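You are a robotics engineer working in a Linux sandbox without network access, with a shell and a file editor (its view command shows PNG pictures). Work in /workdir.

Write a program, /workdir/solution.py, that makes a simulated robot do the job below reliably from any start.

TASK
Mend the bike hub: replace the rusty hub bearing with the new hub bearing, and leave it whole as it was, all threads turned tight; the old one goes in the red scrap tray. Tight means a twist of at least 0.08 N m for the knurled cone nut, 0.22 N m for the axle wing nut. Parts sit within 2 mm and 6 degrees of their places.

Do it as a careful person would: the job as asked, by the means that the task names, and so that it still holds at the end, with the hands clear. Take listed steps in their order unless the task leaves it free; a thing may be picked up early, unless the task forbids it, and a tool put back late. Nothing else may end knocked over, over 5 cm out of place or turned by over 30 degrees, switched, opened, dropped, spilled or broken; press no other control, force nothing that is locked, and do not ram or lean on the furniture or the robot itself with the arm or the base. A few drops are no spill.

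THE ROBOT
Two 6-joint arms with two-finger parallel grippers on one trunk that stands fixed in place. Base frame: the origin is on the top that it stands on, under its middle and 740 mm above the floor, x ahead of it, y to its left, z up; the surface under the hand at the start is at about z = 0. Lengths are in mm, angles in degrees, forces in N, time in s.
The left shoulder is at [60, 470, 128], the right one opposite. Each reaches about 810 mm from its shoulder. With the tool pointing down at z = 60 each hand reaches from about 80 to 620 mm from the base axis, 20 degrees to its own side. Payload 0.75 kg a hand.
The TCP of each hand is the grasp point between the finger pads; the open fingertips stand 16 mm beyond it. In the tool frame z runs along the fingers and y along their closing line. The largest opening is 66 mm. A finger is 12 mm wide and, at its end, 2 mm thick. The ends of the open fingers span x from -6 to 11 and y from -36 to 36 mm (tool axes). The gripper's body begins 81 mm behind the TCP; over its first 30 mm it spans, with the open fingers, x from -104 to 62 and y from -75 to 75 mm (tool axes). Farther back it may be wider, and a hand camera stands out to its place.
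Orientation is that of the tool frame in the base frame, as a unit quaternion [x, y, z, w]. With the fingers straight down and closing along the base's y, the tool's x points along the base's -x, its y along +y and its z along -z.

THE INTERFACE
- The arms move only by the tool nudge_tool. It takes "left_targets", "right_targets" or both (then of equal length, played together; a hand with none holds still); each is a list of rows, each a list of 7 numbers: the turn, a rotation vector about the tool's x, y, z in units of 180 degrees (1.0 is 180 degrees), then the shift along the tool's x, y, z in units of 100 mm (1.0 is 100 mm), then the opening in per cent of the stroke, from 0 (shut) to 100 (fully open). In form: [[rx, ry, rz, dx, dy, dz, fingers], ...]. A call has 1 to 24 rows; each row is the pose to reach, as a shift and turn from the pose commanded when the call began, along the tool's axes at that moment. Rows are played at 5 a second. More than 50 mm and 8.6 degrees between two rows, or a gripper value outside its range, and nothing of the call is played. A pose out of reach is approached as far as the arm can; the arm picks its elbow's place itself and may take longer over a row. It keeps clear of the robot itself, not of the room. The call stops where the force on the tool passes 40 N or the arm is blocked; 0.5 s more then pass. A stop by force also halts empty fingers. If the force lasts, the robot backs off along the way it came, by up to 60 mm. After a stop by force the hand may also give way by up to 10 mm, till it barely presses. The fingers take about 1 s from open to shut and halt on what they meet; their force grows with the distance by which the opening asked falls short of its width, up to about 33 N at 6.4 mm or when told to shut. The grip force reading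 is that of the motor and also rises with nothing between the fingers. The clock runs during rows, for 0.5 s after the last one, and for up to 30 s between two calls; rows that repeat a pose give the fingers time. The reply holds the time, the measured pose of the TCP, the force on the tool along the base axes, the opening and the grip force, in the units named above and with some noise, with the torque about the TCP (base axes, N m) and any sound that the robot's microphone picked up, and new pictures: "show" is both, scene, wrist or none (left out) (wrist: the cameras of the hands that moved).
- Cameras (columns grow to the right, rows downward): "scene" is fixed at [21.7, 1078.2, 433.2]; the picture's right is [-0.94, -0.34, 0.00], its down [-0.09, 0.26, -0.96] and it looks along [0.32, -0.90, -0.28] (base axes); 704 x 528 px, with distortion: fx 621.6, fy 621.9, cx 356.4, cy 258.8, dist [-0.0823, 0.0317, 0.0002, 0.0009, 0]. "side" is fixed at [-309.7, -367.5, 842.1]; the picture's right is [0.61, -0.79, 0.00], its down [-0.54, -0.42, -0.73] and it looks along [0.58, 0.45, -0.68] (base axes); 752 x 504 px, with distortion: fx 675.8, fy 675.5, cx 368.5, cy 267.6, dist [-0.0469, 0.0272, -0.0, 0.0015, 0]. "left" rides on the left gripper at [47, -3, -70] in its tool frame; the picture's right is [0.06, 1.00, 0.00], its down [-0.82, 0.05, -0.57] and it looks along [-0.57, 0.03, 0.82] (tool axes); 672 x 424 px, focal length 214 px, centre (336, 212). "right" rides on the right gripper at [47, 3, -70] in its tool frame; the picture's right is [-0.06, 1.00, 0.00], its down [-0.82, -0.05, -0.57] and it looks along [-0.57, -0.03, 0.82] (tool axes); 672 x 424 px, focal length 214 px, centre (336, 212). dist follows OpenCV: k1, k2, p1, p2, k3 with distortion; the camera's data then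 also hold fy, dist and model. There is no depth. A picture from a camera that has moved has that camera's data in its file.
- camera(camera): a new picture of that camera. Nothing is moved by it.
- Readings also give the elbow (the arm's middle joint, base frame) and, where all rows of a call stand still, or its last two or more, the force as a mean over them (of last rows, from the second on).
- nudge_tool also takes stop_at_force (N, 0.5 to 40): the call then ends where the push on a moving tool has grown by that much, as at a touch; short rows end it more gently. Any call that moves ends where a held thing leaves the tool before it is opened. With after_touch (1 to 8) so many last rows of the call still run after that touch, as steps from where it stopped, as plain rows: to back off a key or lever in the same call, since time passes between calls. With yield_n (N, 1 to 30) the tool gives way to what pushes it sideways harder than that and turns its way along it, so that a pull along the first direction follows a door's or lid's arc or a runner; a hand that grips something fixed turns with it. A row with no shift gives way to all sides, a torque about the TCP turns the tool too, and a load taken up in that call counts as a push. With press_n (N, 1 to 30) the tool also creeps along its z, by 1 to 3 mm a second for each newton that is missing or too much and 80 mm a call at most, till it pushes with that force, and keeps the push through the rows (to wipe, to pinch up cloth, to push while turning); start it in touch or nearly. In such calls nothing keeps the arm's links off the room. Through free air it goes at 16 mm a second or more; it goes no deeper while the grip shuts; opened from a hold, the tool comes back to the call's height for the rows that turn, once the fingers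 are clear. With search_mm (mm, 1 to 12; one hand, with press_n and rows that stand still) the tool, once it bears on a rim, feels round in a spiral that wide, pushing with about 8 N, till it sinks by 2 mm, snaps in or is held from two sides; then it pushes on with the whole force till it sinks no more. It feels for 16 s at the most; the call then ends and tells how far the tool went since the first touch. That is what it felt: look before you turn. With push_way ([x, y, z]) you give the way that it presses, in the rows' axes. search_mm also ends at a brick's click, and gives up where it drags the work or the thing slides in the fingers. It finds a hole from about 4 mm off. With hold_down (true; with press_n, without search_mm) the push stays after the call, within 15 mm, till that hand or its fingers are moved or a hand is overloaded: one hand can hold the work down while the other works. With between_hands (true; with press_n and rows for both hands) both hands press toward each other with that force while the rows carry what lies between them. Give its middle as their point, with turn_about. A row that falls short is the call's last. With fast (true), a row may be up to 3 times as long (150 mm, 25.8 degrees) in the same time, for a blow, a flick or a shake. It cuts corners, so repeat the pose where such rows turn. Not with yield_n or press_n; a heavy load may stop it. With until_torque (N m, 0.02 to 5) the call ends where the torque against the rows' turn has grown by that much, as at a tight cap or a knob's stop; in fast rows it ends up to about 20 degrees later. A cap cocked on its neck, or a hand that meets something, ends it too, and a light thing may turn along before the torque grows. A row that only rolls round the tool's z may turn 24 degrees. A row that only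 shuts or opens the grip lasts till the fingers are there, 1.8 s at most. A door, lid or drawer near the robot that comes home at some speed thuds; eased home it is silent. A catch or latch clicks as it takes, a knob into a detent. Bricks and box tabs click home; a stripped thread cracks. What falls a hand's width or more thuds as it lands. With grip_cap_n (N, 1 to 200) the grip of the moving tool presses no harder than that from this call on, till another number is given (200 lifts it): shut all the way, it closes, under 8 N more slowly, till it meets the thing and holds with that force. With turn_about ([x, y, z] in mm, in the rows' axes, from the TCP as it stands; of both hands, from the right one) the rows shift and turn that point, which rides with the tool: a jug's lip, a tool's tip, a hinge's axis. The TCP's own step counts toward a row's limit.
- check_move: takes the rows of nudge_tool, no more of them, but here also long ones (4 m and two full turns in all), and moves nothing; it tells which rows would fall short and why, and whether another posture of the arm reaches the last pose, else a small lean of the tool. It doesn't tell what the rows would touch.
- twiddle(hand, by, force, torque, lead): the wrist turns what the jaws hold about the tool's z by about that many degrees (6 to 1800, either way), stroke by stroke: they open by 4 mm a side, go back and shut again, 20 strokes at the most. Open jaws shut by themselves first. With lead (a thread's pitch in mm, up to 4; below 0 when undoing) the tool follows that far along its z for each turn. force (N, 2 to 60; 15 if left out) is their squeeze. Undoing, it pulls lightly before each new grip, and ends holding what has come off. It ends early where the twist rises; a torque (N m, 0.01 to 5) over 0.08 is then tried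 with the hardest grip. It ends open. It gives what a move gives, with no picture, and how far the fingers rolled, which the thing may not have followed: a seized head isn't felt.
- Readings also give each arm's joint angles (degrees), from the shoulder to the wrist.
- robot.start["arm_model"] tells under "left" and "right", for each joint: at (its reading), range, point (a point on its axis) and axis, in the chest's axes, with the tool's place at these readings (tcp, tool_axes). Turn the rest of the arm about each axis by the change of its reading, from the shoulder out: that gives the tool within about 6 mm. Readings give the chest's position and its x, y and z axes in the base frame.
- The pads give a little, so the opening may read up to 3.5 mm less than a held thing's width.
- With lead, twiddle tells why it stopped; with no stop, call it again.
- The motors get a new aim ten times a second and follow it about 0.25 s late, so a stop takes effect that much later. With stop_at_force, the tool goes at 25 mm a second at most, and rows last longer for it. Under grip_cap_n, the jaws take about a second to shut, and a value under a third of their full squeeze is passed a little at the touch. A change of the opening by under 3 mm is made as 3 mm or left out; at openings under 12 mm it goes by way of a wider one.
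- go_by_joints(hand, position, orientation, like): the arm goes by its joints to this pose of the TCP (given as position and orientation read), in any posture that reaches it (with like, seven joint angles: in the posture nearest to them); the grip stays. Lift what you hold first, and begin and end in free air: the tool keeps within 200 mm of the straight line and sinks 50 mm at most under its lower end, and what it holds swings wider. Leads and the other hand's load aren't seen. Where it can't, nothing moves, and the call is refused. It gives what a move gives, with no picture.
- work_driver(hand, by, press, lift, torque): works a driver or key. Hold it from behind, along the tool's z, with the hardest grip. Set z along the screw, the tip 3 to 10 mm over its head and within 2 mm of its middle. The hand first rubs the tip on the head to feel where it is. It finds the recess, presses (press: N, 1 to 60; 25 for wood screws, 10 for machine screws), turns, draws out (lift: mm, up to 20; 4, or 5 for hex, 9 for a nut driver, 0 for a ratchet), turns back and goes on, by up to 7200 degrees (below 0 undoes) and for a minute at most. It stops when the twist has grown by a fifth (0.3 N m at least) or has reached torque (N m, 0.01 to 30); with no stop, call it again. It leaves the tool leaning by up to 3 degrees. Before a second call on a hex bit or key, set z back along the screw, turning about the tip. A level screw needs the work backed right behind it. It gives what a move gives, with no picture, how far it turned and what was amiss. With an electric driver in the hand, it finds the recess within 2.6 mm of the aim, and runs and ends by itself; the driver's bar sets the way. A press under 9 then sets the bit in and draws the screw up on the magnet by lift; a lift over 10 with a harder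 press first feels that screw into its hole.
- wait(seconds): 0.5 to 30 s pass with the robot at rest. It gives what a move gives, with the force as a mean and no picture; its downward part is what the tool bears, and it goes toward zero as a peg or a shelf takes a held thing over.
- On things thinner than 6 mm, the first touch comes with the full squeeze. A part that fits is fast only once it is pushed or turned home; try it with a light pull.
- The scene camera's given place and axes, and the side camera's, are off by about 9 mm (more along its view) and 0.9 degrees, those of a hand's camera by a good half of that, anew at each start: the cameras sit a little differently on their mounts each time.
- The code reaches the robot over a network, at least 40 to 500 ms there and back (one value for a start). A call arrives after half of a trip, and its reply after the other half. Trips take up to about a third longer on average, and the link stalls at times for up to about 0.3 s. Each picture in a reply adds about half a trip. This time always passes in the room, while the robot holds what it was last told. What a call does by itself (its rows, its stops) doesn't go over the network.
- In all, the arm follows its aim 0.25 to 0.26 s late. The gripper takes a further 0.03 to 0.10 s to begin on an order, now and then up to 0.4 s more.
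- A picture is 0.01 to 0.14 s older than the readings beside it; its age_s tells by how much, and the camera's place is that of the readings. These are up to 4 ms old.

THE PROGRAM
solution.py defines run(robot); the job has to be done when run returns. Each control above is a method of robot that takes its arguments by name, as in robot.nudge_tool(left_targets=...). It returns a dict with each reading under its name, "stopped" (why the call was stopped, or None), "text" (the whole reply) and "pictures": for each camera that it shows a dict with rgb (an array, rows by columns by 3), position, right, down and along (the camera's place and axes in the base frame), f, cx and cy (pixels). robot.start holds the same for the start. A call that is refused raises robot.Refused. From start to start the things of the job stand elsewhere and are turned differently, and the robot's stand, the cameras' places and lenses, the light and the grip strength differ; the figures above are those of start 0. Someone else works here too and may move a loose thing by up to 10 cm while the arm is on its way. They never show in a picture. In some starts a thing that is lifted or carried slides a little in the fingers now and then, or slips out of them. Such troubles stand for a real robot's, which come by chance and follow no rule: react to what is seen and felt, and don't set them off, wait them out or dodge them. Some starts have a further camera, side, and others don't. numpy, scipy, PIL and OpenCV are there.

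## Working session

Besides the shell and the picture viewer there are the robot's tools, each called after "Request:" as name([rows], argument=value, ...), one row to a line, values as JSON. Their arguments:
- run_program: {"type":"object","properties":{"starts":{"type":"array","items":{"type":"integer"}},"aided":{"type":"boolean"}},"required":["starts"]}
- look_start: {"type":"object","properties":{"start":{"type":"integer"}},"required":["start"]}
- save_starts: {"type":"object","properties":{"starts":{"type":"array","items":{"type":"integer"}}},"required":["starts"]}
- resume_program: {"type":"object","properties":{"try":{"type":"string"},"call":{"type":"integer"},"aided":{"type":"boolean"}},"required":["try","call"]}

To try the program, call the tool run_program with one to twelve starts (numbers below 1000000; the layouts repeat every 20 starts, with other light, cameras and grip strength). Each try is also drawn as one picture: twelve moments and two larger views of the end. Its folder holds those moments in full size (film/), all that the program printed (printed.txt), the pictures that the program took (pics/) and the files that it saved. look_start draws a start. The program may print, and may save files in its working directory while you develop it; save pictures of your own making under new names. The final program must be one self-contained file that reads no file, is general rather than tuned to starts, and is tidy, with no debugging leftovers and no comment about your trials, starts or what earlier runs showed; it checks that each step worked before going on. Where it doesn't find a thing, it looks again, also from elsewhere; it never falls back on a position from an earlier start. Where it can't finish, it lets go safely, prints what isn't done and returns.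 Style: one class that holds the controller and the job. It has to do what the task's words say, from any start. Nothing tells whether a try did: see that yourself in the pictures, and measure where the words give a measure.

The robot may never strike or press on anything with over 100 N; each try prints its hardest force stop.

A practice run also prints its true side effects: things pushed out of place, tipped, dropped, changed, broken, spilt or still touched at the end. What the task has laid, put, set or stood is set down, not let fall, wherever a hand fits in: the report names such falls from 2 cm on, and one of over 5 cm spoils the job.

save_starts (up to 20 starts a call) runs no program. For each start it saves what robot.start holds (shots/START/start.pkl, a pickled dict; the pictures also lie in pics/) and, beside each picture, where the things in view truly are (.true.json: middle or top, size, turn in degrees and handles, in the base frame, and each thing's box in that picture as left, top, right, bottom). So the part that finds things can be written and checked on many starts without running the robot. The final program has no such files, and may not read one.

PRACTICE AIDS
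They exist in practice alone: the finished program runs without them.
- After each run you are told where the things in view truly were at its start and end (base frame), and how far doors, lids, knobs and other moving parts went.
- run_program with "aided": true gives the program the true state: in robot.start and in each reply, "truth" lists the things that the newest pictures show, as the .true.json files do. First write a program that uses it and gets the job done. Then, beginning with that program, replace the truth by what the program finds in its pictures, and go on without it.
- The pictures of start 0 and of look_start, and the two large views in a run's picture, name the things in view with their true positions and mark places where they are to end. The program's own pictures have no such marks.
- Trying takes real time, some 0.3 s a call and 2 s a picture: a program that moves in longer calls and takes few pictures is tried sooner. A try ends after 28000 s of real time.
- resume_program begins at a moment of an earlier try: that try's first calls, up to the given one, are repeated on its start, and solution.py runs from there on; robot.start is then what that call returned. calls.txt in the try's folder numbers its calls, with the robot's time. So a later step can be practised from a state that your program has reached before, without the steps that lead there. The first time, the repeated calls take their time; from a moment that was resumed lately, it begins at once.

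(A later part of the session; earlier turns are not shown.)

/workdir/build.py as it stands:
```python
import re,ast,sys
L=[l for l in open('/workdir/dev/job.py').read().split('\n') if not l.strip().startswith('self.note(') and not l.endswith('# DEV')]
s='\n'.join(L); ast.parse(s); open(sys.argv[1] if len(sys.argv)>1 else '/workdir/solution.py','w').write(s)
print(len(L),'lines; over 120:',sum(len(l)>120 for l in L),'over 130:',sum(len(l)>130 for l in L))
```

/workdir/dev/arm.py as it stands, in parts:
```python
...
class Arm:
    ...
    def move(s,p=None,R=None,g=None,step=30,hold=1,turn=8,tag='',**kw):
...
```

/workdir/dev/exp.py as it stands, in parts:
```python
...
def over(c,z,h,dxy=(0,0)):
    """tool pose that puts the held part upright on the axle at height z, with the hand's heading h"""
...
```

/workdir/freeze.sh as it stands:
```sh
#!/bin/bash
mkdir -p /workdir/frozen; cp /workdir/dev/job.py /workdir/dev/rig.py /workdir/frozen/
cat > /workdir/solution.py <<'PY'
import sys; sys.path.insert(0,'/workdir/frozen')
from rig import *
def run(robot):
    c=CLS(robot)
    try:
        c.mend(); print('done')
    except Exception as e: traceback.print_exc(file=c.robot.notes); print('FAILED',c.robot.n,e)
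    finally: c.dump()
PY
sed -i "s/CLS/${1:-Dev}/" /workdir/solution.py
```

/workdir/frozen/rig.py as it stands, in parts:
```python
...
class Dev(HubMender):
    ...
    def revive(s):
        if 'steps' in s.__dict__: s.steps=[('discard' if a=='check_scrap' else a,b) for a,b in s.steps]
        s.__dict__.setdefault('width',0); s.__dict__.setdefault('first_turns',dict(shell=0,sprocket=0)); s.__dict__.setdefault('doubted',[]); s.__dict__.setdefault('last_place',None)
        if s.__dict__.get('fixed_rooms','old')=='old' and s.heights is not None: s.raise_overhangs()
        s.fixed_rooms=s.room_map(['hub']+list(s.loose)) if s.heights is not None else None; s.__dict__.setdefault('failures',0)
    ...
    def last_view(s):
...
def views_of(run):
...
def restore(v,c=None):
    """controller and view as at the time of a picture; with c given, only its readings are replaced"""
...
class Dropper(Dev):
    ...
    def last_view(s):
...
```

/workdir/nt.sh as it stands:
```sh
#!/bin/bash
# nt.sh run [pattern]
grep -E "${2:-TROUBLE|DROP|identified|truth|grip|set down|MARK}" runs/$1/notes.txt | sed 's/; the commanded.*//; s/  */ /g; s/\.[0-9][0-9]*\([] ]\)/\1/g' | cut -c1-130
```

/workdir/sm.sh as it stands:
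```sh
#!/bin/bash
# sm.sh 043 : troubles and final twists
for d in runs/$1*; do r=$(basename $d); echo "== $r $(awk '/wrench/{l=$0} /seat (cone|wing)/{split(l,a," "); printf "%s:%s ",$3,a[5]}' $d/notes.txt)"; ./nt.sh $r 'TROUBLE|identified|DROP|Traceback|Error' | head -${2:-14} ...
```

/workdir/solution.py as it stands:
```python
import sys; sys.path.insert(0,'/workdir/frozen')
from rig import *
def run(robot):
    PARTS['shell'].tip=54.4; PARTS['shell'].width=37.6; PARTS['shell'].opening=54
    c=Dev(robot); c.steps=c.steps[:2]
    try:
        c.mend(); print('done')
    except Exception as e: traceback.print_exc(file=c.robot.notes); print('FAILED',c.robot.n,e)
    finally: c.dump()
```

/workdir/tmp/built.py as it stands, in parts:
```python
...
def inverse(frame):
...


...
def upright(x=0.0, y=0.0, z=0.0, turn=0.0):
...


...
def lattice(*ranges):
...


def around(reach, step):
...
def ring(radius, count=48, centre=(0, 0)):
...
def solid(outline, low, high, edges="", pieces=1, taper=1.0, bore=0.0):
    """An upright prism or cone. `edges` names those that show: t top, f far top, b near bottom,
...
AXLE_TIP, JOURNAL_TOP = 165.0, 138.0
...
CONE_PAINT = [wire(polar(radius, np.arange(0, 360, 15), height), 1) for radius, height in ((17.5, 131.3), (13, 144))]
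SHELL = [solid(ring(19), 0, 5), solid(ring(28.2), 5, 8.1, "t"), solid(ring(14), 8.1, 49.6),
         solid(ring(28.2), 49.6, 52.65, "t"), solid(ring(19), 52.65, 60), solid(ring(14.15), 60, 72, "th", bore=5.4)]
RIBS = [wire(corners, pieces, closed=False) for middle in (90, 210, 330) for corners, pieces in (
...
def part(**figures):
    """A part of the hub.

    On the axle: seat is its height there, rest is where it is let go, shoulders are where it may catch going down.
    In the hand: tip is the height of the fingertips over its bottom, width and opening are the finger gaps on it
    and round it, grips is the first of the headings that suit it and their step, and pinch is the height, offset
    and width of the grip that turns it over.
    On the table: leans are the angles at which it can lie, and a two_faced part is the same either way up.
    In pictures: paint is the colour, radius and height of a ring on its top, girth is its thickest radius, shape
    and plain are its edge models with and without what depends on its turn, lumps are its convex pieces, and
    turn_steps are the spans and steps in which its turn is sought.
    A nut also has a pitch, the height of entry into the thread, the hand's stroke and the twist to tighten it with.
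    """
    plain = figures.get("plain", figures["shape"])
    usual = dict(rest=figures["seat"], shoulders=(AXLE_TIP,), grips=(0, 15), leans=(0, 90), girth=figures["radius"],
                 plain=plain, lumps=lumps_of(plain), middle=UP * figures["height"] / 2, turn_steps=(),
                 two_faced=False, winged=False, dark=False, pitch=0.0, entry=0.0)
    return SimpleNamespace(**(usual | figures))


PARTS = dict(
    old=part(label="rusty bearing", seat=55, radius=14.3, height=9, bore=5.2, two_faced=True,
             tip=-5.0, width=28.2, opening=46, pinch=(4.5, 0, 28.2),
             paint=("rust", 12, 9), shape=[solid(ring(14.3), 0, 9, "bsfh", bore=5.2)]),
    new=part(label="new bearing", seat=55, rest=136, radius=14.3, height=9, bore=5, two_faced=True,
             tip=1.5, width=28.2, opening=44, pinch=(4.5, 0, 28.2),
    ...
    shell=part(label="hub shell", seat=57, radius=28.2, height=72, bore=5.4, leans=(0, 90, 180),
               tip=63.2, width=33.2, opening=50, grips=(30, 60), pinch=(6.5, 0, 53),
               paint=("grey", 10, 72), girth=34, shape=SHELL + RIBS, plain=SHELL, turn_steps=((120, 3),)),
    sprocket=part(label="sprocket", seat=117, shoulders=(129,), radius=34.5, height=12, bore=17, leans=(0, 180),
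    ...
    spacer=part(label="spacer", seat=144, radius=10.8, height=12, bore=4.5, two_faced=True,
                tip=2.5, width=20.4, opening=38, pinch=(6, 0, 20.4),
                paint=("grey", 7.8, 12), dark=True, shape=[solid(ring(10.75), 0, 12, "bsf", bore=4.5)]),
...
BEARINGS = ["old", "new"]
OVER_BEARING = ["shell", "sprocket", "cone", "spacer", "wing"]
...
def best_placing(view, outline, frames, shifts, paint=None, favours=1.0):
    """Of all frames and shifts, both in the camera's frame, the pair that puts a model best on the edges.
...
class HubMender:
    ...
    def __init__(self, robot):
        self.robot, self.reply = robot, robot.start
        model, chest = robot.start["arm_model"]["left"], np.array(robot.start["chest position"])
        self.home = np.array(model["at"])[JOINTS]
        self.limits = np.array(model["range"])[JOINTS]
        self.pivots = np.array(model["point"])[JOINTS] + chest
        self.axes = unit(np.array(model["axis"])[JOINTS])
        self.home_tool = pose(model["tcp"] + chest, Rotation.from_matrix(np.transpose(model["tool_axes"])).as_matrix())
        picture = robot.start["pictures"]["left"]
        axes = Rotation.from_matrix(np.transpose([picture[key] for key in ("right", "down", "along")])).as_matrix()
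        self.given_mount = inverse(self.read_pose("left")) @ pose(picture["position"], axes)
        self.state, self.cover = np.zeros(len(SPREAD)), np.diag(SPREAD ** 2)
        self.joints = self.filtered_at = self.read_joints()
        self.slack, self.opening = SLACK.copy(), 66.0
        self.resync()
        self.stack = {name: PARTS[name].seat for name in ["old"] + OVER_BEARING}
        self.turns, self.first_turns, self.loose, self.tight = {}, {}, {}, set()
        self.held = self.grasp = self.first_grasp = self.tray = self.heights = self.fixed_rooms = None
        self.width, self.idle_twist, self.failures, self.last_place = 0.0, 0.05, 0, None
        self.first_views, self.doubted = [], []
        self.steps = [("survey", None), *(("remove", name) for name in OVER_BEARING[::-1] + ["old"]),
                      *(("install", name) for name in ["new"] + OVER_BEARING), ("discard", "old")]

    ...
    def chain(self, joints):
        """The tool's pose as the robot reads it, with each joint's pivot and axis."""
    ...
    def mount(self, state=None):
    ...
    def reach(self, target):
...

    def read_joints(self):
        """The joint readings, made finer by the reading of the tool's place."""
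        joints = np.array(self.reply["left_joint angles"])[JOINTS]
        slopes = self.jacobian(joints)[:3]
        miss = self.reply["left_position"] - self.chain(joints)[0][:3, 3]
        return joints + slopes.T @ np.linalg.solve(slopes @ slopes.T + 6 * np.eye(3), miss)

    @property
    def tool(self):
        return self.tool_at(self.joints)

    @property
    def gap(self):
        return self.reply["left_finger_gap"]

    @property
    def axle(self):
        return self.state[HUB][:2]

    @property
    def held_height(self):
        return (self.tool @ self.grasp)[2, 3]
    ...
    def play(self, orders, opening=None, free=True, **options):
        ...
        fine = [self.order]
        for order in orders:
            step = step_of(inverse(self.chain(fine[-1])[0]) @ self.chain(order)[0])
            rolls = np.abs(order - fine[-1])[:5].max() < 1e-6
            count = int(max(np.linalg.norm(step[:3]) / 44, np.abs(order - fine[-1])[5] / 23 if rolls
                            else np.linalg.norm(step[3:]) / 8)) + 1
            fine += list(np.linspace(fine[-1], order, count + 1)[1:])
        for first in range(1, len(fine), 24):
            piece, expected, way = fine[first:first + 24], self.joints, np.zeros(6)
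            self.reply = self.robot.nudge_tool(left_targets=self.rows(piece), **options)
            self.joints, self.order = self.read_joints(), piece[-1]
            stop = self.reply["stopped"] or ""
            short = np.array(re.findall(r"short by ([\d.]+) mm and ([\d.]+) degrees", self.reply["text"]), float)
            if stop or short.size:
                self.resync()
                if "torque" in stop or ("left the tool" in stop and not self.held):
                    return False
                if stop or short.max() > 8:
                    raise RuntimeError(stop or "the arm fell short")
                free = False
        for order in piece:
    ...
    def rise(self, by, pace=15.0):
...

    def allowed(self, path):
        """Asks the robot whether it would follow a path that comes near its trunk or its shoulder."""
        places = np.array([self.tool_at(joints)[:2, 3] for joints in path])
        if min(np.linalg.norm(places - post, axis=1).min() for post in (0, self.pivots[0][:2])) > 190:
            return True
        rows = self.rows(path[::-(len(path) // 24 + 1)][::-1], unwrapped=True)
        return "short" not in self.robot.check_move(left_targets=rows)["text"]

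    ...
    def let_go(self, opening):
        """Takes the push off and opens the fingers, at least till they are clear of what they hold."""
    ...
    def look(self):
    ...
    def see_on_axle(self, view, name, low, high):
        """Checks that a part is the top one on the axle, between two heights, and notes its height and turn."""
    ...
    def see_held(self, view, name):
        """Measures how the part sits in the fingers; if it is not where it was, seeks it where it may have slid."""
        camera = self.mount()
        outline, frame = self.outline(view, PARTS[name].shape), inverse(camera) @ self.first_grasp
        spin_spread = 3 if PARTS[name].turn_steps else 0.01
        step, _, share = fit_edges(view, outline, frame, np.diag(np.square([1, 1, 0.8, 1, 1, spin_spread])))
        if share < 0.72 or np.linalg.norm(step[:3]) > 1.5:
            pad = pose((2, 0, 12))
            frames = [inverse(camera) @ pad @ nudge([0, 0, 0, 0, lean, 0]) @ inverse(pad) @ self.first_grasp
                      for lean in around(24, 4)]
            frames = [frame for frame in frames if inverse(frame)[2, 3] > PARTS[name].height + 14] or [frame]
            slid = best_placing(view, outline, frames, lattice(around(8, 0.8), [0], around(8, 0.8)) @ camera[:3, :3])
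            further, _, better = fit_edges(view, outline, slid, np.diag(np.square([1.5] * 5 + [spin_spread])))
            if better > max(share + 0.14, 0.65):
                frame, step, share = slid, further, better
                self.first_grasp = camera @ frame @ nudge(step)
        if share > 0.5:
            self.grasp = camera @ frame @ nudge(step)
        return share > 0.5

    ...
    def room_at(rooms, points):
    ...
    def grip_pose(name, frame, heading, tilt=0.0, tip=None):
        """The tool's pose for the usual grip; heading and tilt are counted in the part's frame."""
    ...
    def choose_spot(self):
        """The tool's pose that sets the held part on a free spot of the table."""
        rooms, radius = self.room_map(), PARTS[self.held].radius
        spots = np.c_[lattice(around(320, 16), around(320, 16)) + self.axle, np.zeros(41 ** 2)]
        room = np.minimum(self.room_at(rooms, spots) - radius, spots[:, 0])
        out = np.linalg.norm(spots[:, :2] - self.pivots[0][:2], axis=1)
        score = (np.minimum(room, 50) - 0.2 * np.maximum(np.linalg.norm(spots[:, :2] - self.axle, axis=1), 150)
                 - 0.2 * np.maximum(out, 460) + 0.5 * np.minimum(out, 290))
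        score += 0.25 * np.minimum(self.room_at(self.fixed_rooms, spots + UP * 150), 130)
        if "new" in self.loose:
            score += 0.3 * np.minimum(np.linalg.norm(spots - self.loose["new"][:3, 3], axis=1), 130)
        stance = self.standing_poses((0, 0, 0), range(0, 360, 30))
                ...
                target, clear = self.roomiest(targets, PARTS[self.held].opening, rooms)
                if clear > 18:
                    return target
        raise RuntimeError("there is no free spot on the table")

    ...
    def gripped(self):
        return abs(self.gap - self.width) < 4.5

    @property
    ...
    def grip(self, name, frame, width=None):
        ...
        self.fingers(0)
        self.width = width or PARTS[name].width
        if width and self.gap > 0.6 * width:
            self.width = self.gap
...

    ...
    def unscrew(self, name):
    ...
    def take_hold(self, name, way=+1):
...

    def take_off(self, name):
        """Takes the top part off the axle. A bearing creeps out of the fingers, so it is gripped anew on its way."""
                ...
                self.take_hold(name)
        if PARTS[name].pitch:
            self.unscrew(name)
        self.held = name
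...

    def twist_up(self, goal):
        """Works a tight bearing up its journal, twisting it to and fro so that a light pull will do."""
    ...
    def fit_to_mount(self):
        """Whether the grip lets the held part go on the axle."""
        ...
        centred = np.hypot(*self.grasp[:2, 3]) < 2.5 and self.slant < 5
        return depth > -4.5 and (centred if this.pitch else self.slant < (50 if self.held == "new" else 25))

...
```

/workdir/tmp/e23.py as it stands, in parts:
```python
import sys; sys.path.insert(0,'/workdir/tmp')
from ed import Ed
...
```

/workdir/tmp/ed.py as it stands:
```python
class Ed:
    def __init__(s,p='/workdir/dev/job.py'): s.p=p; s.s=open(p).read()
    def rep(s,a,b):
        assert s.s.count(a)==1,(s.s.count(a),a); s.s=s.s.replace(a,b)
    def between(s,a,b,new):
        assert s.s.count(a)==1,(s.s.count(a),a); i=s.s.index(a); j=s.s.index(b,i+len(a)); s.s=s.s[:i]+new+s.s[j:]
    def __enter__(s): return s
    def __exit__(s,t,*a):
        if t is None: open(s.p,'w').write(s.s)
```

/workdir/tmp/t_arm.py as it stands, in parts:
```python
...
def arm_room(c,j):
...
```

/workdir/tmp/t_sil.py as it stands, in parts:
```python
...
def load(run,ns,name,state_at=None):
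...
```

```bash
cd /workdir && cat > tmp/e24.py <<'EOF'
import sys; sys.path.insert(0,'/workdir/tmp')
from ed import Ed
with Ed() as e:
    # deeper grip on the shell
    e.rep('SHELL = [solid(ring(19), 0, 5),','SHELL = [solid(ring(20.2), 0, 5),')
    e.rep('''         solid(ring(28.2), 49.6, 52.65, "t"), solid(ring(19), 52.65, 60), solid(ring(14.15), 60, 72, "th", bore=5.4)]''',
          '''         solid(ring(28.2), 49.6, 52.65, "t"), solid(ring(20.2), 52.65, 60), solid(ring(14.15), 60, 72, "th", bore=5.4)]''')
    e.rep('''               tip=63.2, width=33.2, opening=50, grips=(30, 60), pinch=(6.5, 0, 53),
''','''               tip=54.4, width=40.3, opening=55, neck=7.1, leeway=13, grips=(30, 60), pinch=(6.5, 0, 53),
''')
    e.rep('tip=2.5, width=20.4,','tip=1.6, width=20.4,')
    e.rep('''    and round it, grips is the first of the headings that suit it and their step, and pinch is the height, offset
    and width of the grip that turns it over.
''','''    and round it, neck is how much narrower it is above that grip, leeway is how far it may slide and still be
    mounted, grips is the first of the headings that suit it and their step, and pinch is the height, offset and
    width of the grip that turns it over.
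''')
    e.rep('two_faced=False, winged=False, dark=False, pitch=0.0, entry=0.0)','neck=0.0, leeway=4.5, two_faced=False, winged=False, dark=False, pitch=0.0, entry=0.0)')
    e.rep('''        self.width, self.idle_twist, self.failures, self.last_place = 0.0, 0.05, 0, None
''','''        self.width, self.neck, self.idle_twist, self.failures, self.last_place = 0.0, 0.0, 0.05, 0, None
''')
    e.rep('''        return abs(self.gap - self.width) < 4.5
''','''        return -4.5 - self.neck < self.gap - self.width < 4.5
''')
    e.rep('''        self.width = width or PARTS[name].width
''','''        self.width, self.neck = width or PARTS[name].width, PARTS[name].neck
''')
    e.rep('''        return depth > -4.5 and (''','''        return depth > -this.leeway and (''')
    e.rep('''            slid = best_placing(view, outline, frames, lattice(around(8, 0.8), [0], around(8, 0.8)) @ camera[:3, :3])
''','''            shifts = lattice(around(8, 0.8), [0], np.arange(-8, this.height - this.tip + 1, 0.8))
            slid = best_placing(view, outline, frames, shifts @ camera[:3, :3])
''')
    e.rep('''        camera = self.mount()
        outline, frame = self.outline(view, PARTS[name].shape), inverse(camera) @ self.first_grasp
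        spin_spread = 3 if PARTS[name].turn_steps else 0.01
''','''        this, camera = PARTS[name], self.mount()
        outline, frame = self.outline(view, this.shape), inverse(camera) @ self.first_grasp
        spin_spread = 3 if this.turn_steps else 0.01
''')
    e.rep('if inverse(frame)[2, 3] > PARTS[name].height + 14] or [frame]','if inverse(frame)[2, 3] > this.height + 14] or [frame]')
    # the bearing is worked up in shorter pulls
    e.between('''    def take_off(self, name):''','''        if PARTS[name].pitch:
            self.unscrew(name)''','''    def work_up(self, name):
        """Brings a bearing to the top of its journal. It creeps out of the fingers, so it is gripped anew often."""
        while self.stack[name] < JOURNAL_TOP - 13:
            self.held, low = name, self.stack[name]
            goal = min(low + 24, JOURNAL_TOP - 3)
            self.twist_up(goal)
            self.let_go(PARTS[name].opening)
            self.rise(30)
            height = self.see_on_axle(self.look(), name, low, goal + 6)
            if height is None or height < low + 2:
                raise RuntimeError(f"the {PARTS[name].label} has not come up")
            self.stack[name] = height
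            self.take_hold(name)

    def take_off(self, name):
        """Takes the top part off the axle."""
        self.take_hold(name)
        if name in BEARINGS:
            self.work_up(name)
''')
    # the arm's links
    e.rep('''    def allowed(self, path):''','''    def arm_room(self, joints):
        """How far the arm's links are from the tall things on the table."""
        pivots = self.chain(joints)[1]
        points = np.linspace(pivots[[1, 2]], pivots[[2, 4]], 9).reshape(-1, 3)
        low = (points[:, 2] < 340) & (np.linalg.norm(points[:, :2] - pivots[0, :2], axis=1) > 150)
        return self.room_at(self.fixed_rooms, points[low]).min(initial=np.inf)

    def allowed(self, path):''')
    e.rep('''                if clear > 18:
''','''                if clear > 18 and self.arm_room(self.reach(target)) > 20 - 10 * self.failures:
''')
    e.rep('''            piece, expected, way = fine[first:first + 24], self.joints, np.zeros(6)
''','''            piece, expected, way, leant = fine[first:first + 24], self.joints, np.zeros(6), self.leans
''')
    e.rep('''            stop = self.reply["stopped"] or ""
''','''            stop = self.reply["stopped"] or "the arm touched something" * (self.leans and not leant)
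''')
    e.rep('''    @property
    def axle(self):''','''    @property
    def leans(self):
        """Whether a link of the arm has pressed on something in the last move."""
        return any(float(force) > 10 for force in re.findall(r"leant on .*? (\\d+) N", self.reply["text"]))

    @property
    def axle(self):''')
EOF
python3 tmp/e24.py && sed -i "s/s.__dict__.setdefault('width',0);/s.__dict__.setdefault('width',0); s.__dict__.setdefault('neck',0);/" dev/rig.py && python3 build.py tmp/built.py && python3 tmp/lint.py tmp/built.py
cat > tmp/t_sl2.py <<'EOF'
import sys; sys.path.insert(0,'dev')
from rig import *
V=views_of('052_start123')
for n in (356,360,376,383):
    v=[v for v in V if v['n']==n][-1]
    c=restore(v); w=c.last_view()
    print('before',c.first_grasp[:3,3])
    c.see_held(w,'shell'); print(c.grasp[:3,3],c.slant,c.fit_to_mount())
log=pickle.load(open('runs/051_start123/log.pkl','rb'))
for n,k,kw,r in log[462:476]:
    if k=='nudge_tool': c.reply=r; print(n,c.leans,end='; ')
EOF
python3 tmp/t_sl2.py
cat > tmp/t_park.py <<'EOF'
import sys,glob; sys.path.insert(0,'dev')
from rig import *
for d in sorted(glob.glob('runs/039_*')+glob.glob('runs/04[1-6]_*')+glob.glob('runs/051_*')):
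    if not os.path.exists(d+'/views.pkl'): continue
    V=pickle.load(open(d+'/views.pkl','rb'))
    v=next(v for v in V if pickle.loads(v['snap'])['held']=='wing'); v['picture']['rgb']=cv2.imdecode(v['picture']['rgb'],1)
    res=[]
    for guard in (0,1):
        c=restore(v); c.quiet=True; out=[]; c.failures=0
        if not guard: c.arm_room=lambda j:999
        for name in OVER_BEARING[::-1]:
            c.held=name; c.stack.pop(name,None); c.grasp=inverse(c.grip_pose(name,np.eye(4),PARTS[name].grips[0])); c.reply['left_finger_gap']=PARTS[name].width
            try: t=c.choose_spot()
            except RuntimeError as e: out.append('NONE'); continue
            p=(t@c.grasp); c.loose[name]=upright(*p[:2,3]); out.append('%d,%d(%d)'%(*p[:2,3],min(Dev.arm_room(c,c.reach(t)),99)))
        res.append(out)
    print(d[5:],'same' if res[0]==res[1] else '\n   '+' '.join(res[0])+'\n   '+' '.join(res[1]),flush=True)
EOF
timeout 560 python3 tmp/t_park.py
```

```text
2035 lines; over 120: 0 over 130: 0
unused function run
unused function __init__
never read []
unknown attrs []
before [ 2.15  0.   69.38]
[356] held shell [ 2.26 -0.   69.72] [-0.    0.1  -0.34  0.24  0.21  0.39] 0.85 40.30
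[ 2.26 -0.   69.72] 0.5873598726393539 True
before [ 2.15  0.   69.38]
[360] held shell [ 3.72 -0.16 69.59] [-0.15  1.57 -0.22  0.33 -0.29  4.24] 0.30 33.00
[360] held wide [ 3.65 -0.09 81.44] [ -0.12   1.42 -12.07   1.79   0.27  -0.46] 0.86
[ 3.65 -0.09 81.44] 2.1465832784676877 True
before [ 1.43  0.   71.32]
[376] held shell [ 1.81 -0.89 71.45] [ 0.12 -0.96 -0.14 -0.95 -0.2   0.61] 0.86 40.30
[ 1.81 -0.89 71.45] 0.9693680755947014 True
before [ 1.43  0.   71.32]
[383] held shell [ 1.83 -0.9  71.53] [ 0.1  -0.98 -0.21 -0.96 -0.16  0.3 ] 0.87 40.30
[ 1.83 -0.9  71.53] 0.9672353234685431 True
464 False; 465 False; 466 False; 467 True; 468 True; 469 True; 470 True; 471 True; 472 True; 473 True; 474 True; 475 False; 476 False; 039_start1 
   55,163(95) 343,179(36) 311,99(58) 439,179(0) 279,227(34)
   55,163(95) 343,179(36) 311,99(58) 279,227(34) 423,131(38)
039_start10 same
039_start12 same
039_start15 same
039_start18 same
039_start4 same
039_start7 same
039_start8 same
039_start9 same
041_start100 same
041_start101 
   56,163(95) 344,179(34) 312,83(63) 440,163(10) 280,227(31)
   56,163(95) 344,179(34) 312,83(63) 280,227(32) 408,115(28)
041_start103 
   264,82(24) 56,178(85) 168,-29(71) 360,130(-14) 264,-13(45)
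   264,82(24) 56,178(85) 168,-29(71) 280,-29(43) 360,98(21)
041_start107 same
041_start109 same
041_start111 
   51,166(97) 323,54(-18) 323,-25(7) 67,262(60) 67,86(99)
   51,166(97) 51,246(77) 307,-41(20) 67,-105(78) 67,86(99)
042_start101 
   55,163(96) 343,179(33) 311,83(63) 439,163(7) 279,227(31)
   55,163(96) 343,179(33) 311,83(63) 407,115(21) 279,227(31)
042_start102 
   60,179(89) 220,19(38) 220,-60(57) 316,-12(-2) 140,195(76)
   60,179(89) 220,19(38) 220,-60(57) 140,195(77) 28,115(99)
042_start111 
   51,166(97) 323,54(-15) 323,-25(7) 67,262(61) 67,86(99)
   51,166(97) 51,246(77) 307,-41(20) 67,-105(77) 67,86(99)
043_start104 same
043_start105 same
043_start106 same
043_start108 same
043_start110 same
043_start112 same
044_start200 same
044_start205 same
044_start213 same
046_start114 
   148,51(99) 372,115(59) 84,163(99) 468,131(4) 404,35(79)
   148,51(99) 372,115(59) 84,163(99) 404,35(78) 244,259(91)
046_start115 same
046_start116 same
046_start117 same
046_start118 same
046_start119 same
051_start120 same
051_start121 
   56,162(99) 344,178(33) 312,82(79) 440,162(6) 280,226(31)
   56,162(99) 344,178(33) 312,82(79) 280,226(33) 440,162(21)
051_start122 
   63,178(99) 223,18(39) 223,-61(58) 319,-13(0) 143,178(75)
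   63,178(99) 223,18(39) 223,-61(58) 143,178(75) 31,114(99)
051_start123 
   263,114(17) 55,178(99) 263,18(37) 375,114(-25) 167,-29(89)
   279,66(26) 55,178(99) 167,-29(83) 279,-45(39) 247,146(31)
051_start126 same
051_start127 same
```

```bash
cd /workdir && sed -i 's/self.arm_room(self.reach(target)) > 20 - 10 \* self.failures:/self.arm_room(self.reach(target)) > (25 if self.failures % 2 else 5):/' dev/job.py && timeout 560 python3 tmp/t_park.py | grep -v same; ./freeze.sh Dev
```

```text
039_start1 
   55,163(95) 343,179(36) 311,99(58) 439,179(0) 279,227(34)
   55,163(95) 343,179(36) 311,99(58) 439,163(9) 279,227(34)
041_start103 
   264,82(24) 56,178(85) 168,-29(71) 360,130(-14) 264,-13(45)
   264,82(24) 56,178(85) 168,-29(71) 280,-29(43) 360,114(9)
041_start111 
   51,166(97) 323,54(-18) 323,-25(7) 67,262(60) 67,86(99)
   51,166(97) 307,6(7) 51,246(74) 67,-105(78) 67,86(99)
042_start102 
   60,179(89) 220,19(38) 220,-60(57) 316,-12(-2) 140,195(76)
   60,179(89) 220,19(38) 220,-60(57) 140,195(77) 28,115(99)
042_start111 
   51,166(97) 323,54(-15) 323,-25(7) 67,262(61) 67,86(99)
   51,166(97) 307,6(7) 51,246(75) 67,-105(77) 67,86(99)
046_start114 
   148,51(99) 372,115(59) 84,163(99) 468,131(4) 404,35(79)
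   148,51(99) 372,115(59) 84,163(99) 404,35(78) 468,131(7)
051_start122 
   63,178(99) 223,18(39) 223,-61(58) 319,-13(0) 143,178(75)
   63,178(99) 223,18(39) 223,-61(58) 143,178(75) 31,114(99)
051_start123 
   263,114(17) 55,178(99) 263,18(37) 375,114(-25) 167,-29(89)
   263,114(17) 55,178(99) 263,18(37) 167,-29(84) 359,114(9)
```

Request:
run_program(starts=[129,131,134,141,142,143])

```text
start 129: the program ran to its end; ended at 977 s after 622 calls; force stops 0; side effects: none; picture: runs/053_start129/film.png
truly, at the start (base frame, mm): new hub bearing middle [109.0, 130.0, 5.0], turned 117.0 degrees; flanged hub shell middle [160.0, 100.0, 93.0], turned -90.0 degrees; three-lug sprocket middle [160.0, 100.0, 123.0], turned -90.0 degrees; axle spacer middle [160.0, 100.0, 150.0], turned -90.0 degrees; knurled cone nut middle [160.0, 100.0, 137.0], turned -90.0 degrees; axle wing nut middle [160.0, 100.0, 166.0], turned -90.0 degrees; scrap top [155.0, -190.0, 4.0], turned -90.0 degrees; bike hub leaflet middle [422.0, 381.0, 133.0], turned -104.0 degrees; chain oil bottle middle [580.0, -440.0, 80.0], turned -106.0 degrees; axle grease tin middle [600.0, -320.0, 40.0], turned -107.0 degrees; red scrap tray middle [155.0, -190.0, 13.0], turned -90.0 degrees
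truly, at the end (base frame, mm): new hub bearing middle [160.0, 100.0, 60.0], turned -138.0 degrees; flanged hub shell middle [160.0, 100.0, 93.0], turned -90.0 degrees; three-lug sprocket middle [160.0, 99.0, 123.0], turned -89.0 degrees; axle spacer middle [160.0, 100.0, 150.0], turned -88.0 degrees; knurled cone nut middle [160.0, 100.0, 137.0], turned -4.0 degrees; axle wing nut middle [160.0, 100.0, 166.0], turned 36.0 degrees; rusty hub bearing middle [156.0, -187.0, 9.0], turned 148.0 degrees; scrap top [155.0, -190.0, 4.0], turned -90.0 degrees; red scrap tray middle [155.0, -190.0, 13.0], turned -90.0 degrees; chain oil bottle middle [580.0, -440.0, 80.0], turned -106.0 degrees; axle grease tin middle [600.0, -320.0, 40.0], turned -107.0 degrees
The hub is mended, both nuts are tight and the rusty bearing is in the tray.
done

start 131: the program ran to its end; ended at 1050 s after 630 calls; force stops 0; side effects: none; picture: runs/053_start131/film.png
truly, at the start (base frame, mm): new hub bearing middle [185.0, 236.0, 5.0], turned -177.0 degrees; flanged hub shell middle [160.0, 150.0, 93.0], turned -90.0 degrees; three-lug sprocket middle [160.0, 150.0, 123.0], turned -90.0 degrees; axle spacer middle [160.0, 150.0, 150.0], turned -90.0 degrees; knurled cone nut middle [160.0, 150.0, 137.0], turned -90.0 degrees; axle wing nut middle [160.0, 150.0, 166.0], turned -90.0 degrees; scrap top [187.0, -24.0, 4.0], turned 84.0 degrees; bike hub leaflet middle [339.0, 347.0, 133.0], turned -94.0 degrees; chain oil bottle middle [580.0, -390.0, 80.0], turned -106.0 degrees
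truly, at the end (base frame, mm): new hub bearing middle [160.0, 150.0, 60.0], turned -101.0 degrees; flanged hub shell middle [160.0, 150.0, 93.0], turned -98.0 degrees; three-lug sprocket middle [160.0, 150.0, 123.0], turned -99.0 degrees; axle spacer middle [160.0, 150.0, 150.0], turned -95.0 degrees; knurled cone nut middle [160.0, 150.0, 137.0], turned -19.0 degrees; axle wing nut middle [160.0, 150.0, 166.0], turned 41.0 degrees; rusty hub bearing middle [190.0, -20.0, 9.0], turned -76.0 degrees; scrap top [187.0, -23.0, 4.0], turned 84.0 degrees; red scrap tray middle [187.0, -23.0, 13.0], turned 84.0 degrees; chain oil bottle middle [580.0, -390.0, 80.0], turned -106.0 degrees; bike hub leaflet middle [339.0, 347.0, 133.0], turned -94.0 degrees
The hub is mended, both nuts are tight and the rusty bearing is in the tray.
done

start 134: the program ran to its end; ended at 929 s after 575 calls; force stops 0; side effects: none; picture: runs/053_start134/film.png
truly, at the start (base frame, mm): new hub bearing middle [213.0, 173.0, 5.0], turned 135.0 degrees; flanged hub shell middle [260.0, 100.0, 93.0], turned -90.0 degrees; three-lug sprocket middle [260.0, 100.0, 123.0], turned -90.0 degrees; axle spacer middle [260.0, 100.0, 150.0], turned -90.0 degrees; knurled cone nut middle [260.0, 100.0, 137.0], turned -90.0 degrees; axle wing nut middle [260.0, 100.0, 166.0], turned -90.0 degrees; scrap top [268.0, -42.0, 4.0], turned -39.0 degrees; bike hub leaflet middle [428.0, 453.0, 133.0], turned -90.0 degrees; red scrap tray middle [268.0, -42.0, 13.0], turned -39.0 degrees
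truly, at the end (base frame, mm): new hub bearing middle [260.0, 100.0, 60.0], turned -60.0 degrees; flanged hub shell middle [260.0, 100.0, 93.0], turned -90.0 degrees; three-lug sprocket middle [261.0, 99.0, 123.0], turned -87.0 degrees; axle spacer middle [260.0, 100.0, 150.0], turned -92.0 degrees; knurled cone nut middle [260.0, 100.0, 137.0], turned -22.0 degrees; axle wing nut middle [260.0, 100.0, 166.0], turned 57.0 degrees; rusty hub bearing middle [270.0, -44.0, 9.0], turned -152.0 degrees; scrap top [271.0, -46.0, 4.0], turned -39.0 degrees; red scrap tray middle [271.0, -46.0, 13.0], turned -39.0 degrees
The hub is mended, both nuts are tight and the rusty bearing is in the tray.
done

start 141: the program ran to its end; ended at 1064 s after 625 calls; force stops 0; side effects: none; picture: runs/053_start141/film.png
truly, at the start (base frame, mm): new hub bearing middle [220.0, 123.0, 5.0], turned -85.0 degrees; flanged hub shell middle [160.0, 150.0, 93.0], turned -90.0 degrees; three-lug sprocket middle [160.0, 150.0, 123.0], turned -90.0 degrees; axle spacer middle [160.0, 150.0, 150.0], turned -90.0 degrees; knurled cone nut middle [160.0, 150.0, 137.0], turned -90.0 degrees; axle wing nut middle [160.0, 150.0, 166.0], turned -90.0 degrees; scrap top [176.0, -57.0, 4.0], turned -31.0 degrees; bike hub leaflet middle [341.0, 518.0, 133.0], turned -97.0 degrees; chain oil bottle middle [580.0, -390.0, 80.0], turned -106.0 degrees
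truly, at the end (base frame, mm): new hub bearing middle [160.0, 150.0, 60.0], turned -175.0 degrees; flanged hub shell middle [160.0, 150.0, 93.0], turned -91.0 degrees; three-lug sprocket middle [159.0, 149.0, 123.0], turned -89.0 degrees; axle spacer middle [160.0, 150.0, 150.0], turned -89.0 degrees; knurled cone nut middle [160.0, 150.0, 137.0], turned -115.0 degrees; axle wing nut middle [160.0, 150.0, 166.0], turned 26.0 degrees; rusty hub bearing middle [177.0, -55.0, 9.0], turned 90.0 degrees; scrap top [177.0, -58.0, 4.0], turned -31.0 degrees; red scrap tray middle [177.0, -58.0, 13.0], turned -31.0 degrees; chain oil bottle middle [580.0, -390.0, 80.0], turned -106.0 degrees
The hub is mended, both nuts are tight and the rusty bearing is in the tray.
done

start 142: the program ran to its end; ended at 2291 s after 1290 calls; force stops 2, the hardest at 47 N; side effects: none; picture: runs/053_start142/film.png
truly, at the start (base frame, mm): new hub bearing middle [96.0, -90.0, 5.0], turned 58.0 degrees; flanged hub shell middle [110.0, 50.0, 93.0], turned -90.0 degrees; three-lug sprocket middle [110.0, 50.0, 123.0], turned -90.0 degrees; axle spacer middle [110.0, 50.0, 150.0], turned -90.0 degrees; knurled cone nut middle [110.0, 50.0, 137.0], turned -90.0 degrees; axle wing nut middle [110.0, 50.0, 166.0], turned -90.0 degrees; scrap top [105.0, -240.0, 4.0], turned -90.0 degrees; bike hub leaflet middle [366.0, 323.0, 133.0], turned -107.0 degrees; chain oil bottle middle [530.0, -490.0, 80.0], turned -106.0 degrees; axle grease tin middle [550.0, -370.0, 40.0], turned -107.0 degrees; red scrap tray middle [105.0, -240.0, 13.0], turned -90.0 degrees
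truly, at the end (base frame, mm): new hub bearing middle [110.0, 50.0, 60.0], turned 45.0 degrees; flanged hub shell middle [110.0, 50.0, 93.0], turned -90.0 degrees; three-lug sprocket middle [110.0, 49.0, 123.0], turned -91.0 degrees; axle spacer middle [110.0, 50.0, 150.0], turned -23.0 degrees; knurled cone nut middle [110.0, 50.0, 137.0], turned -5.0 degrees; axle wing nut middle [110.0, 50.0, 166.0], turned -149.0 degrees; rusty hub bearing middle [110.0, -206.0, 9.0], turned -120.0 degrees; scrap top [104.0, -240.0, 4.0], turned -90.0 degrees; red scrap tray middle [104.0, -240.0, 13.0], turned -90.0 degrees; chain oil bottle middle [530.0, -490.0, 80.0], turned -106.0 degrees; axle grease tin middle [550.0, -370.0, 40.0], turned -107.0 degrees
The hub is mended, both nuts are tight and the rusty bearing is in the tray.
done

start 143: the program ran to its end; ended at 1243 s after 671 calls; force stops 0; side effects: none; picture: runs/053_start143/film.png
truly, at the start (base frame, mm): new hub bearing middle [65.0, 60.0, 5.0], turned 47.0 degrees; flanged hub shell middle [160.0, 100.0, 93.0], turned -90.0 degrees; three-lug sprocket middle [160.0, 100.0, 123.0], turned -90.0 degrees; axle spacer middle [160.0, 100.0, 150.0], turned -90.0 degrees; knurled cone nut middle [160.0, 100.0, 137.0], turned -90.0 degrees; axle wing nut middle [160.0, 100.0, 166.0], turned -90.0 degrees; scrap top [155.0, -190.0, 4.0], turned -90.0 degrees; bike hub leaflet middle [320.0, 463.0, 133.0], turned -98.0 degrees; red scrap tray middle [155.0, -190.0, 13.0], turned -90.0 degrees
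truly, at the end (base frame, mm): new hub bearing middle [160.0, 100.0, 60.0], turned 107.0 degrees; flanged hub shell middle [160.0, 100.0, 93.0], turned -89.0 degrees; three-lug sprocket middle [161.0, 99.0, 123.0], turned -90.0 degrees; axle spacer middle [160.0, 100.0, 150.0], turned -105.0 degrees; knurled cone nut middle [160.0, 100.0, 137.0], turned -116.0 degrees; axle wing nut middle [160.0, 100.0, 166.0], turned 35.0 degrees; rusty hub bearing middle [158.0, -209.0, 9.0], turned -149.0 degrees; scrap top [154.0, -190.0, 4.0], turned -90.0 degrees; red scrap tray middle [154.0, -190.0, 13.0], turned -90.0 degrees; chain oil bottle middle [580.0, -440.0, 80.0], turned -106.0 degrees; axle grease tin middle [600.0, -320.0, 40.0], turned -107.0 degrees
The hub is mended, both nuts are tight and the rusty bearing is in the tray.
done
```

```bash
cd /workdir && ./sm.sh 053 | cut -c1-190; grep -l leant runs/053_*/trace.txt
```

```text
== 053_start129 cone:0.37 wing:0.47 
[224] TROUBLE old stopped in row 5 (left hand): the held thing left the tool
[342] TROUBLE shell the fingers missed the hub shell
[352] identified shell [270 -39 35] 0 0 0.76
== 053_start131 cone:0.36 wing:0.48 
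== 053_start134 cone:0.32 wing:0.44 
== 053_start141 cone:0.44 wing:0.50 
[260] TROUBLE old the rusty bearing is not on the axle as expected
[365] TROUBLE cone stopped in row 4 (left hand): the held thing left the tool
[382] identified cone [320 77 8] 0 0 0.80
== 053_start142 cone:0.26 wing:0.48 
[225] TROUBLE sprocket stopped in row 17 (left hand): the held thing left the tool
[245] identified sprocket [142 179 6. ] 180 0 -0.25
[250] identified sprocket [ 101 -137 25] 41 0 0.23
[255] identified sprocket [-80 411 21] 133 0 0.30
[300] identified sprocket [125 252 6] 0 0 0.55
[506] TROUBLE shell stopped in row 22 (left hand): the held thing left the tool
[541] identified shell [149 107 28 ] 90 0 0.29
[581] TROUBLE shell stopped in row 20 (left hand): the force on the tool passed its limit at 47 N (the readings are from after the
[609] identified shell [151 111 28 ] 90 0 0.32
[642] identified shell [-88 443 36. ] 0 0 0.29
[647] identified shell [-67 449 28 ] 90 0 0.30
[651] TROUBLE shell stopped in row 7 (left hand): the force on the tool passed its limit at 40 N (the readings are from after the 
[679] identified shell [148 109 28 ] 90 0 0.33
[696] TROUBLE shell the hub shell has shifted in the fingers
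== 053_start143 cone:0.25 wing:0.44 
[413] TROUBLE cone the cone nut is not where it was
[430] identified cone [228 70 8] 0 0 0.83
runs/053_start142/trace.txt
```

```bash
cd /workdir && echo "== 129"; grep -E "^\[(33[0-9]|34[0-2])\]" runs/053_start129/notes.txt | cut -c1-150; sed -n '337,342p' runs/053_start129/trace.txt | sed -E 's/ q=\[[^]]*\]//; s/ M=\[[^]]*\]//' | cut -c1-160; echo "== 142"; grep -E "^\[(49[0-9]|50[0-6])\]" runs/053_start142/notes.txt | cut -c1-150;  sed -n '501,506p' runs/053_start142/trace.txt | sed -E 's/ q=\[[^]]*\]//; s/ M=\[[^]]*\]//' | cut -c1-200; grep -E "leant" runs/053_start142/trace.txt | sed -E 's/ q=\[[^]]*\]//; s/ M=\[[^]]*\]//' | cut -c1-260; awk -F'[][]' '$2>=541 && $2<=760' runs/053_start142/notes.txt | grep -E "MARK|TROUBLE|grip|set down|held|seat" | cut -c1-150
```

```text
== 129
[330] feel [-1.01  0.34] 162.30 [-0.7, 1.8, 2.1] 28.20 0
[331] feel [-0.01  1.05] 157.61 [0.5, -0.9, 4.7] 28.20 0
[332] lower 132 [-0.16  0.22] 134.09 [1.9, -6.5, 11.8] 28.20
[335] calibrate [ 0.03 -0.11 -0.46 -0.2  -0.08  0.  ] 0.86
[335] match new [174.41 107.64 136.42] 105.00 [-0.53  0.05 -3.58  0.   -0.03  0.  ] 1.00 0.92
[335] seat new 136.42
[335] MARK install shell 335 t 538.80 wall 744 cpu 21
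[335] grip shell usual -57.51 0.00 0.00 56.10
[337] match shell [271.38 -39.42  -1.41] 30.17 [-0.11  0.35  0.34  0.21  0.04  0.68] 0.84 1.00
[339] match shell [271.33 -39.56  -1.29] 30.98 [-0.11  0.7   0.13  0.25 -0.    0.8 ] 0.84 1.00
[342] TROUBLE shell the fingers missed the hub shell
337 nudge_tool t=542.8 w=748 {'left_targets': 1, 'show': 'wrist'} p=[253.7, -39.7, 104.4] F=[10.9, -26.0, 2.4] gap=55.2,0.1 []
338 nudge_tool t=544.7 w=750 {'left_targets': 4} p=[255.4, -40.9, 81.4] F=[1.8, -5.0, 4.0] gap=55.2,0.1 []
339 nudge_tool t=545.4 w=751 {'left_targets': 1, 'show': 'wrist'} p=[255.4, -40.9, 81.2] F=[1.8, -3.9, 3.8] gap=55.2,0.1 []
340 nudge_tool t=546.4 w=752 {'left_targets': 1} p=[256.5, -41.5, 78.1] F=[1.4, -5.2, 3.8] gap=55.2,0.1 []
341 nudge_tool t=547.2 w=753 {'left_targets': 1} p=[256.5, -41.1, 75.5] F=[2.0, -5.1, 4.3] gap=55.2,0.1 []
342 nudge_tool t=548.6 w=755 {'left_targets': 1} p=[255.8, -41.2, 74.8] F=[-4.8, 11.7, -0.1] gap=47.2,30.7 []
== 142
[492] calibrate [ 0.14  0.16 -0.38 -0.    0.01  0.01] 0.92
[492] match new [109.21  49.97 135.61] -15.00 [-0.01 -0.92 -3.39  0.04  0.01  0.  ] 1.00 0.92
[492] seat new 135.61
[492] MARK install shell 492 t 868.60 wall 1061 cpu 45
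[493] grip shell usual 150.56 0.00 0.00 20.43
[496] match shell [ 29.32 112.73  -0.66] -119.50 [ 0.14 -0.11 -0.12  0.16 -0.11 -0.06] 0.84 1.00
[498] match shell [ 29.31 112.88  -0.7 ] -119.57 [-0.12 -0.08 -0.04  0.22 -0.01 -0.07] 0.78 1.00
[503] held shell [ 0.71  0.41 69.84] [ 0.41 -0.13  0.21  0.3  -0.28 -0.14] 0.78 40.20
[506] TROUBLE shell stopped in row 22 (left hand): the held thing left the tool; the commanded pose is now the measured one
501 nudge_tool t=884.3 w=1081 {'left_targets': 1} p=[26.2, 113.9, 72.2] F=[-0.9, -3.9, 8.6] gap=40.2,30.8 []
502 nudge_tool t=886.4 w=1085 {'left_targets': 6} p=[26.2, 115.4, 101.1] F=[0.1, -1.5, -9.4] gap=40.2,30.8 []
503 nudge_tool t=887.4 w=1087 {'left_targets': 1, 'show': 'wrist'} p=[26.2, 115.2, 101.5] F=[-1.3, -2.0, -8.3] gap=40.2,31.0 []
504 check_move {'stopped': None, 'text': 'every row is in reach', 'every row is in reach': '', 'pictures': {}}
505 check_move {'stopped': None, 'text': 'every row is in reach', 'every row is in reach': '', 'pictures': {}}
506 nudge_tool t=894.2 w=1100 {'left_targets': 24} p=[102.4, 53.5, 271.2] F=[0.9, -6.3, 5.2] gap=0.0,23.1 ['heard: thud', 'stopped in row 22 (left hand): the held thing left the tool; the commanded po
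1070 nudge_tool t=1896.8 w=2320 {'left_targets': 9} p=[235.9, -21.9, 49.1] F=[-0.8, 16.0, 2.8] gap=33.0,0.1 ['the left forearm leant on something, up to 6 N']
1071 nudge_tool t=1898.0 w=2321 {'left_targets': 2} p=[236.6, -25.5, 58.7] F=[-2.2, 17.6, 2.5] gap=33.0,0.1 ['the left forearm leant on something, up to 7 N']
1072 nudge_tool t=1899.1 w=2323 {'left_targets': 1, 'show': 'wrist'} p=[236.7, -25.6, 58.8] F=[-1.5, 16.1, 4.0] gap=33.0,0.1 ['the left forearm leant on something, up to 8 N']
1073 nudge_tool t=1906.0 w=2331 {'left_targets': 24} p=[256.5, -3.4, 219.1] F=[9.9, -24.2, 8.4] gap=37.8,0.0 ['the left forearm leant on something, up to 13 N']
[578] MARK install shell 578 t 1036.60 wall 1253 cpu 66
[579] grip shell usual -38.16 52.00 38.00 12.76
[581] TROUBLE shell stopped in row 20 (left hand): the force on the tool passed its limit at 47 N (the readings are from after the stop); the commande
[647] MARK install shell 647 t 1189.20 wall 1415 cpu 86
[648] grip shell usual -38.16 52.00 38.00 8.97
[651] TROUBLE shell stopped in row 7 (left hand): the force on the tool passed its limit at 40 N (the readings are from after the stop); the commanded
[679] MARK install shell 679 t 1252.10 wall 1480 cpu 95
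[680] grip shell usual -35.66 52.00 38.00 7.09
[690] held shell [39.77  0.79 61.5 ] [ 0.8  -0.29 -0.51  1.81 -0.18  1.16] 0.18 33.30
[690] held wide [17.83 -2.99 79.83] [ -3.08 -28.85  -1.55 -22.95   2.2   -1.86] 0.73
[694] held shell [17.31 -3.27 77.82] [-0.38  0.01  2.06  1.22 -0.34 -0.54] 0.28 33.30
[694] held wide [-7.08 -3.63 77.84] [ -0.59 -23.57   8.28 -23.88  -0.03   0.08] 0.51
[696] held shell [16.59 -3.17 78.25] [-0.26 -0.8   1.84  0.87 -0.54 -1.22] 0.30 33.30
[696] held wide [-6.63 -3.34 77.74] [ -0.31 -23.11   8.28 -23.6   -0.4   -0.51] 0.54
[696] TROUBLE shell the hub shell has shifted in the fingers
[697] MARK install shell 697 t 1283.10 wall 1525 cpu 97
[698] held shell [17.12 -2.65 78.25] [ 0.26 -0.28  1.72  1.29 -0.65 -0.97] 0.26 33.30
[698] held wide [-7.09 -3.56 77.9 ] [ -0.52 -23.6    8.23 -23.85  -0.09   0.03] 0.51
[702] held shell [16.08 -2.5  80.01] [ 0.51 -1.73  0.3   1.44 -0.03 -1.78] 0.37 33.30
[702] held wide [-7.62 -3.3  78.68] [ -0.21 -24.31   7.63 -23.88  -0.1    0.88] 0.57
[706] set down shell [125.99 -79.39  -0.44] 0.48 [-0.7, -14.1, 7.9]
```

```bash
cd /workdir && for d in runs/053_*; do echo $d $(stat -c %y $d/notes.txt | cut -c12-19) $(grep MARK $d/notes.txt | tail -1 | cut -d' ' -f6-); done; grep -E "^\[(2[5-6][0-9])\]" runs/053_start141/notes.txt | cut -c1-140 | head -14; grep -E "^\[(21[5-9]|22[0-9])\]" runs/053_start129/notes.txt | cut -c1-140; grep -h "held shell" runs/053_*/notes.txt | awk '{print $NF}' | sort | uniq -c
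```

```text
runs/053_start129 07:38:04 t 801.20 wall 1109 cpu 33
runs/053_start131 07:39:33 t 845.10 wall 1144 cpu 36
runs/053_start134 07:37:43 t 760.20 wall 1072 cpu 26
runs/053_start141 07:39:29 t 852.90 wall 1123 cpu 32
runs/053_start142 08:03:03 t 2041.50 wall 2493 cpu 167
runs/053_start143 07:43:43 t 1020.80 wall 1377 cpu 31
[251] calibrate [-0.25 -0.31 -0.25  0.14  0.11  0.02] 0.90
[254] twist 10.88 17.00 8.00 [1.1, 5.9, -11.7]
[255] twist 19.74 20.21 3.21 [-0.9, 8.4, -3.8]
[258] match old [170.55 146.83 136.61] -0.00 [ 0.14  0.01  0.62  0.08  0.04 -0.  ] 0.58 0.83
[258] grip old -75.00 38.00 28.52
[260] match old [170.98 147.26 137.02] -0.00 [ 0.57  0.44  0.4   0.04  0.02 -0.  ] 0.52 0.79
[260] TROUBLE old the rusty bearing is not on the axle as expected
[264] calibrate [ 0.19 -0.43 -0.85 -0.03 -0.01 -0.01] 0.89
[264] match old [170.58 146.3  136.44] -0.00 [ 0.27 -0.15  0.44  0.07  0.03  0.  ] 0.95 0.92
[264] MARK remove old 264 t 472.10 wall 616 cpu 18
[268] tray [188.76 -58.06] [112.5  140.63] 59.04
[269] grip old 30.00 38.00 84.06
[217] match old [173.41 107.51  55.76] 0.00 [-0.59  0.35  0.76  0.02 -0.   -0.  ] 1.00 0.88
[217] calibrate [ 0.21 -0.41  0.14 -0.13 -0.09  0.02] 0.87
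[219] calibrate [-0.03 -0.44  0.4  -0.12 -0.02 -0.03] 0.86
[222] twist 8.49 17.00 8.00 [1.0, 4.9, -10.4]
[223] twist 18.59 29.00 12.00 [-0.5, 7.2, -12.2]
[224] TROUBLE old stopped in row 5 (left hand): the held thing left the tool; the commanded pose is now the measured one
[228] calibrate [ 0.12  0.12 -0.72  0.    0.04 -0.01] 0.83
[228] match old [173.69 106.65  63.06] 0.00 [ 1.04  0.98  0.06 -0.02  0.   -0.  ] 0.98 0.88
[228] MARK remove old 228 t 370.70 wall 497 cpu 14
      5 33.30
      5 40.10
     16 40.20
      7 40.30
      3 41.30
```

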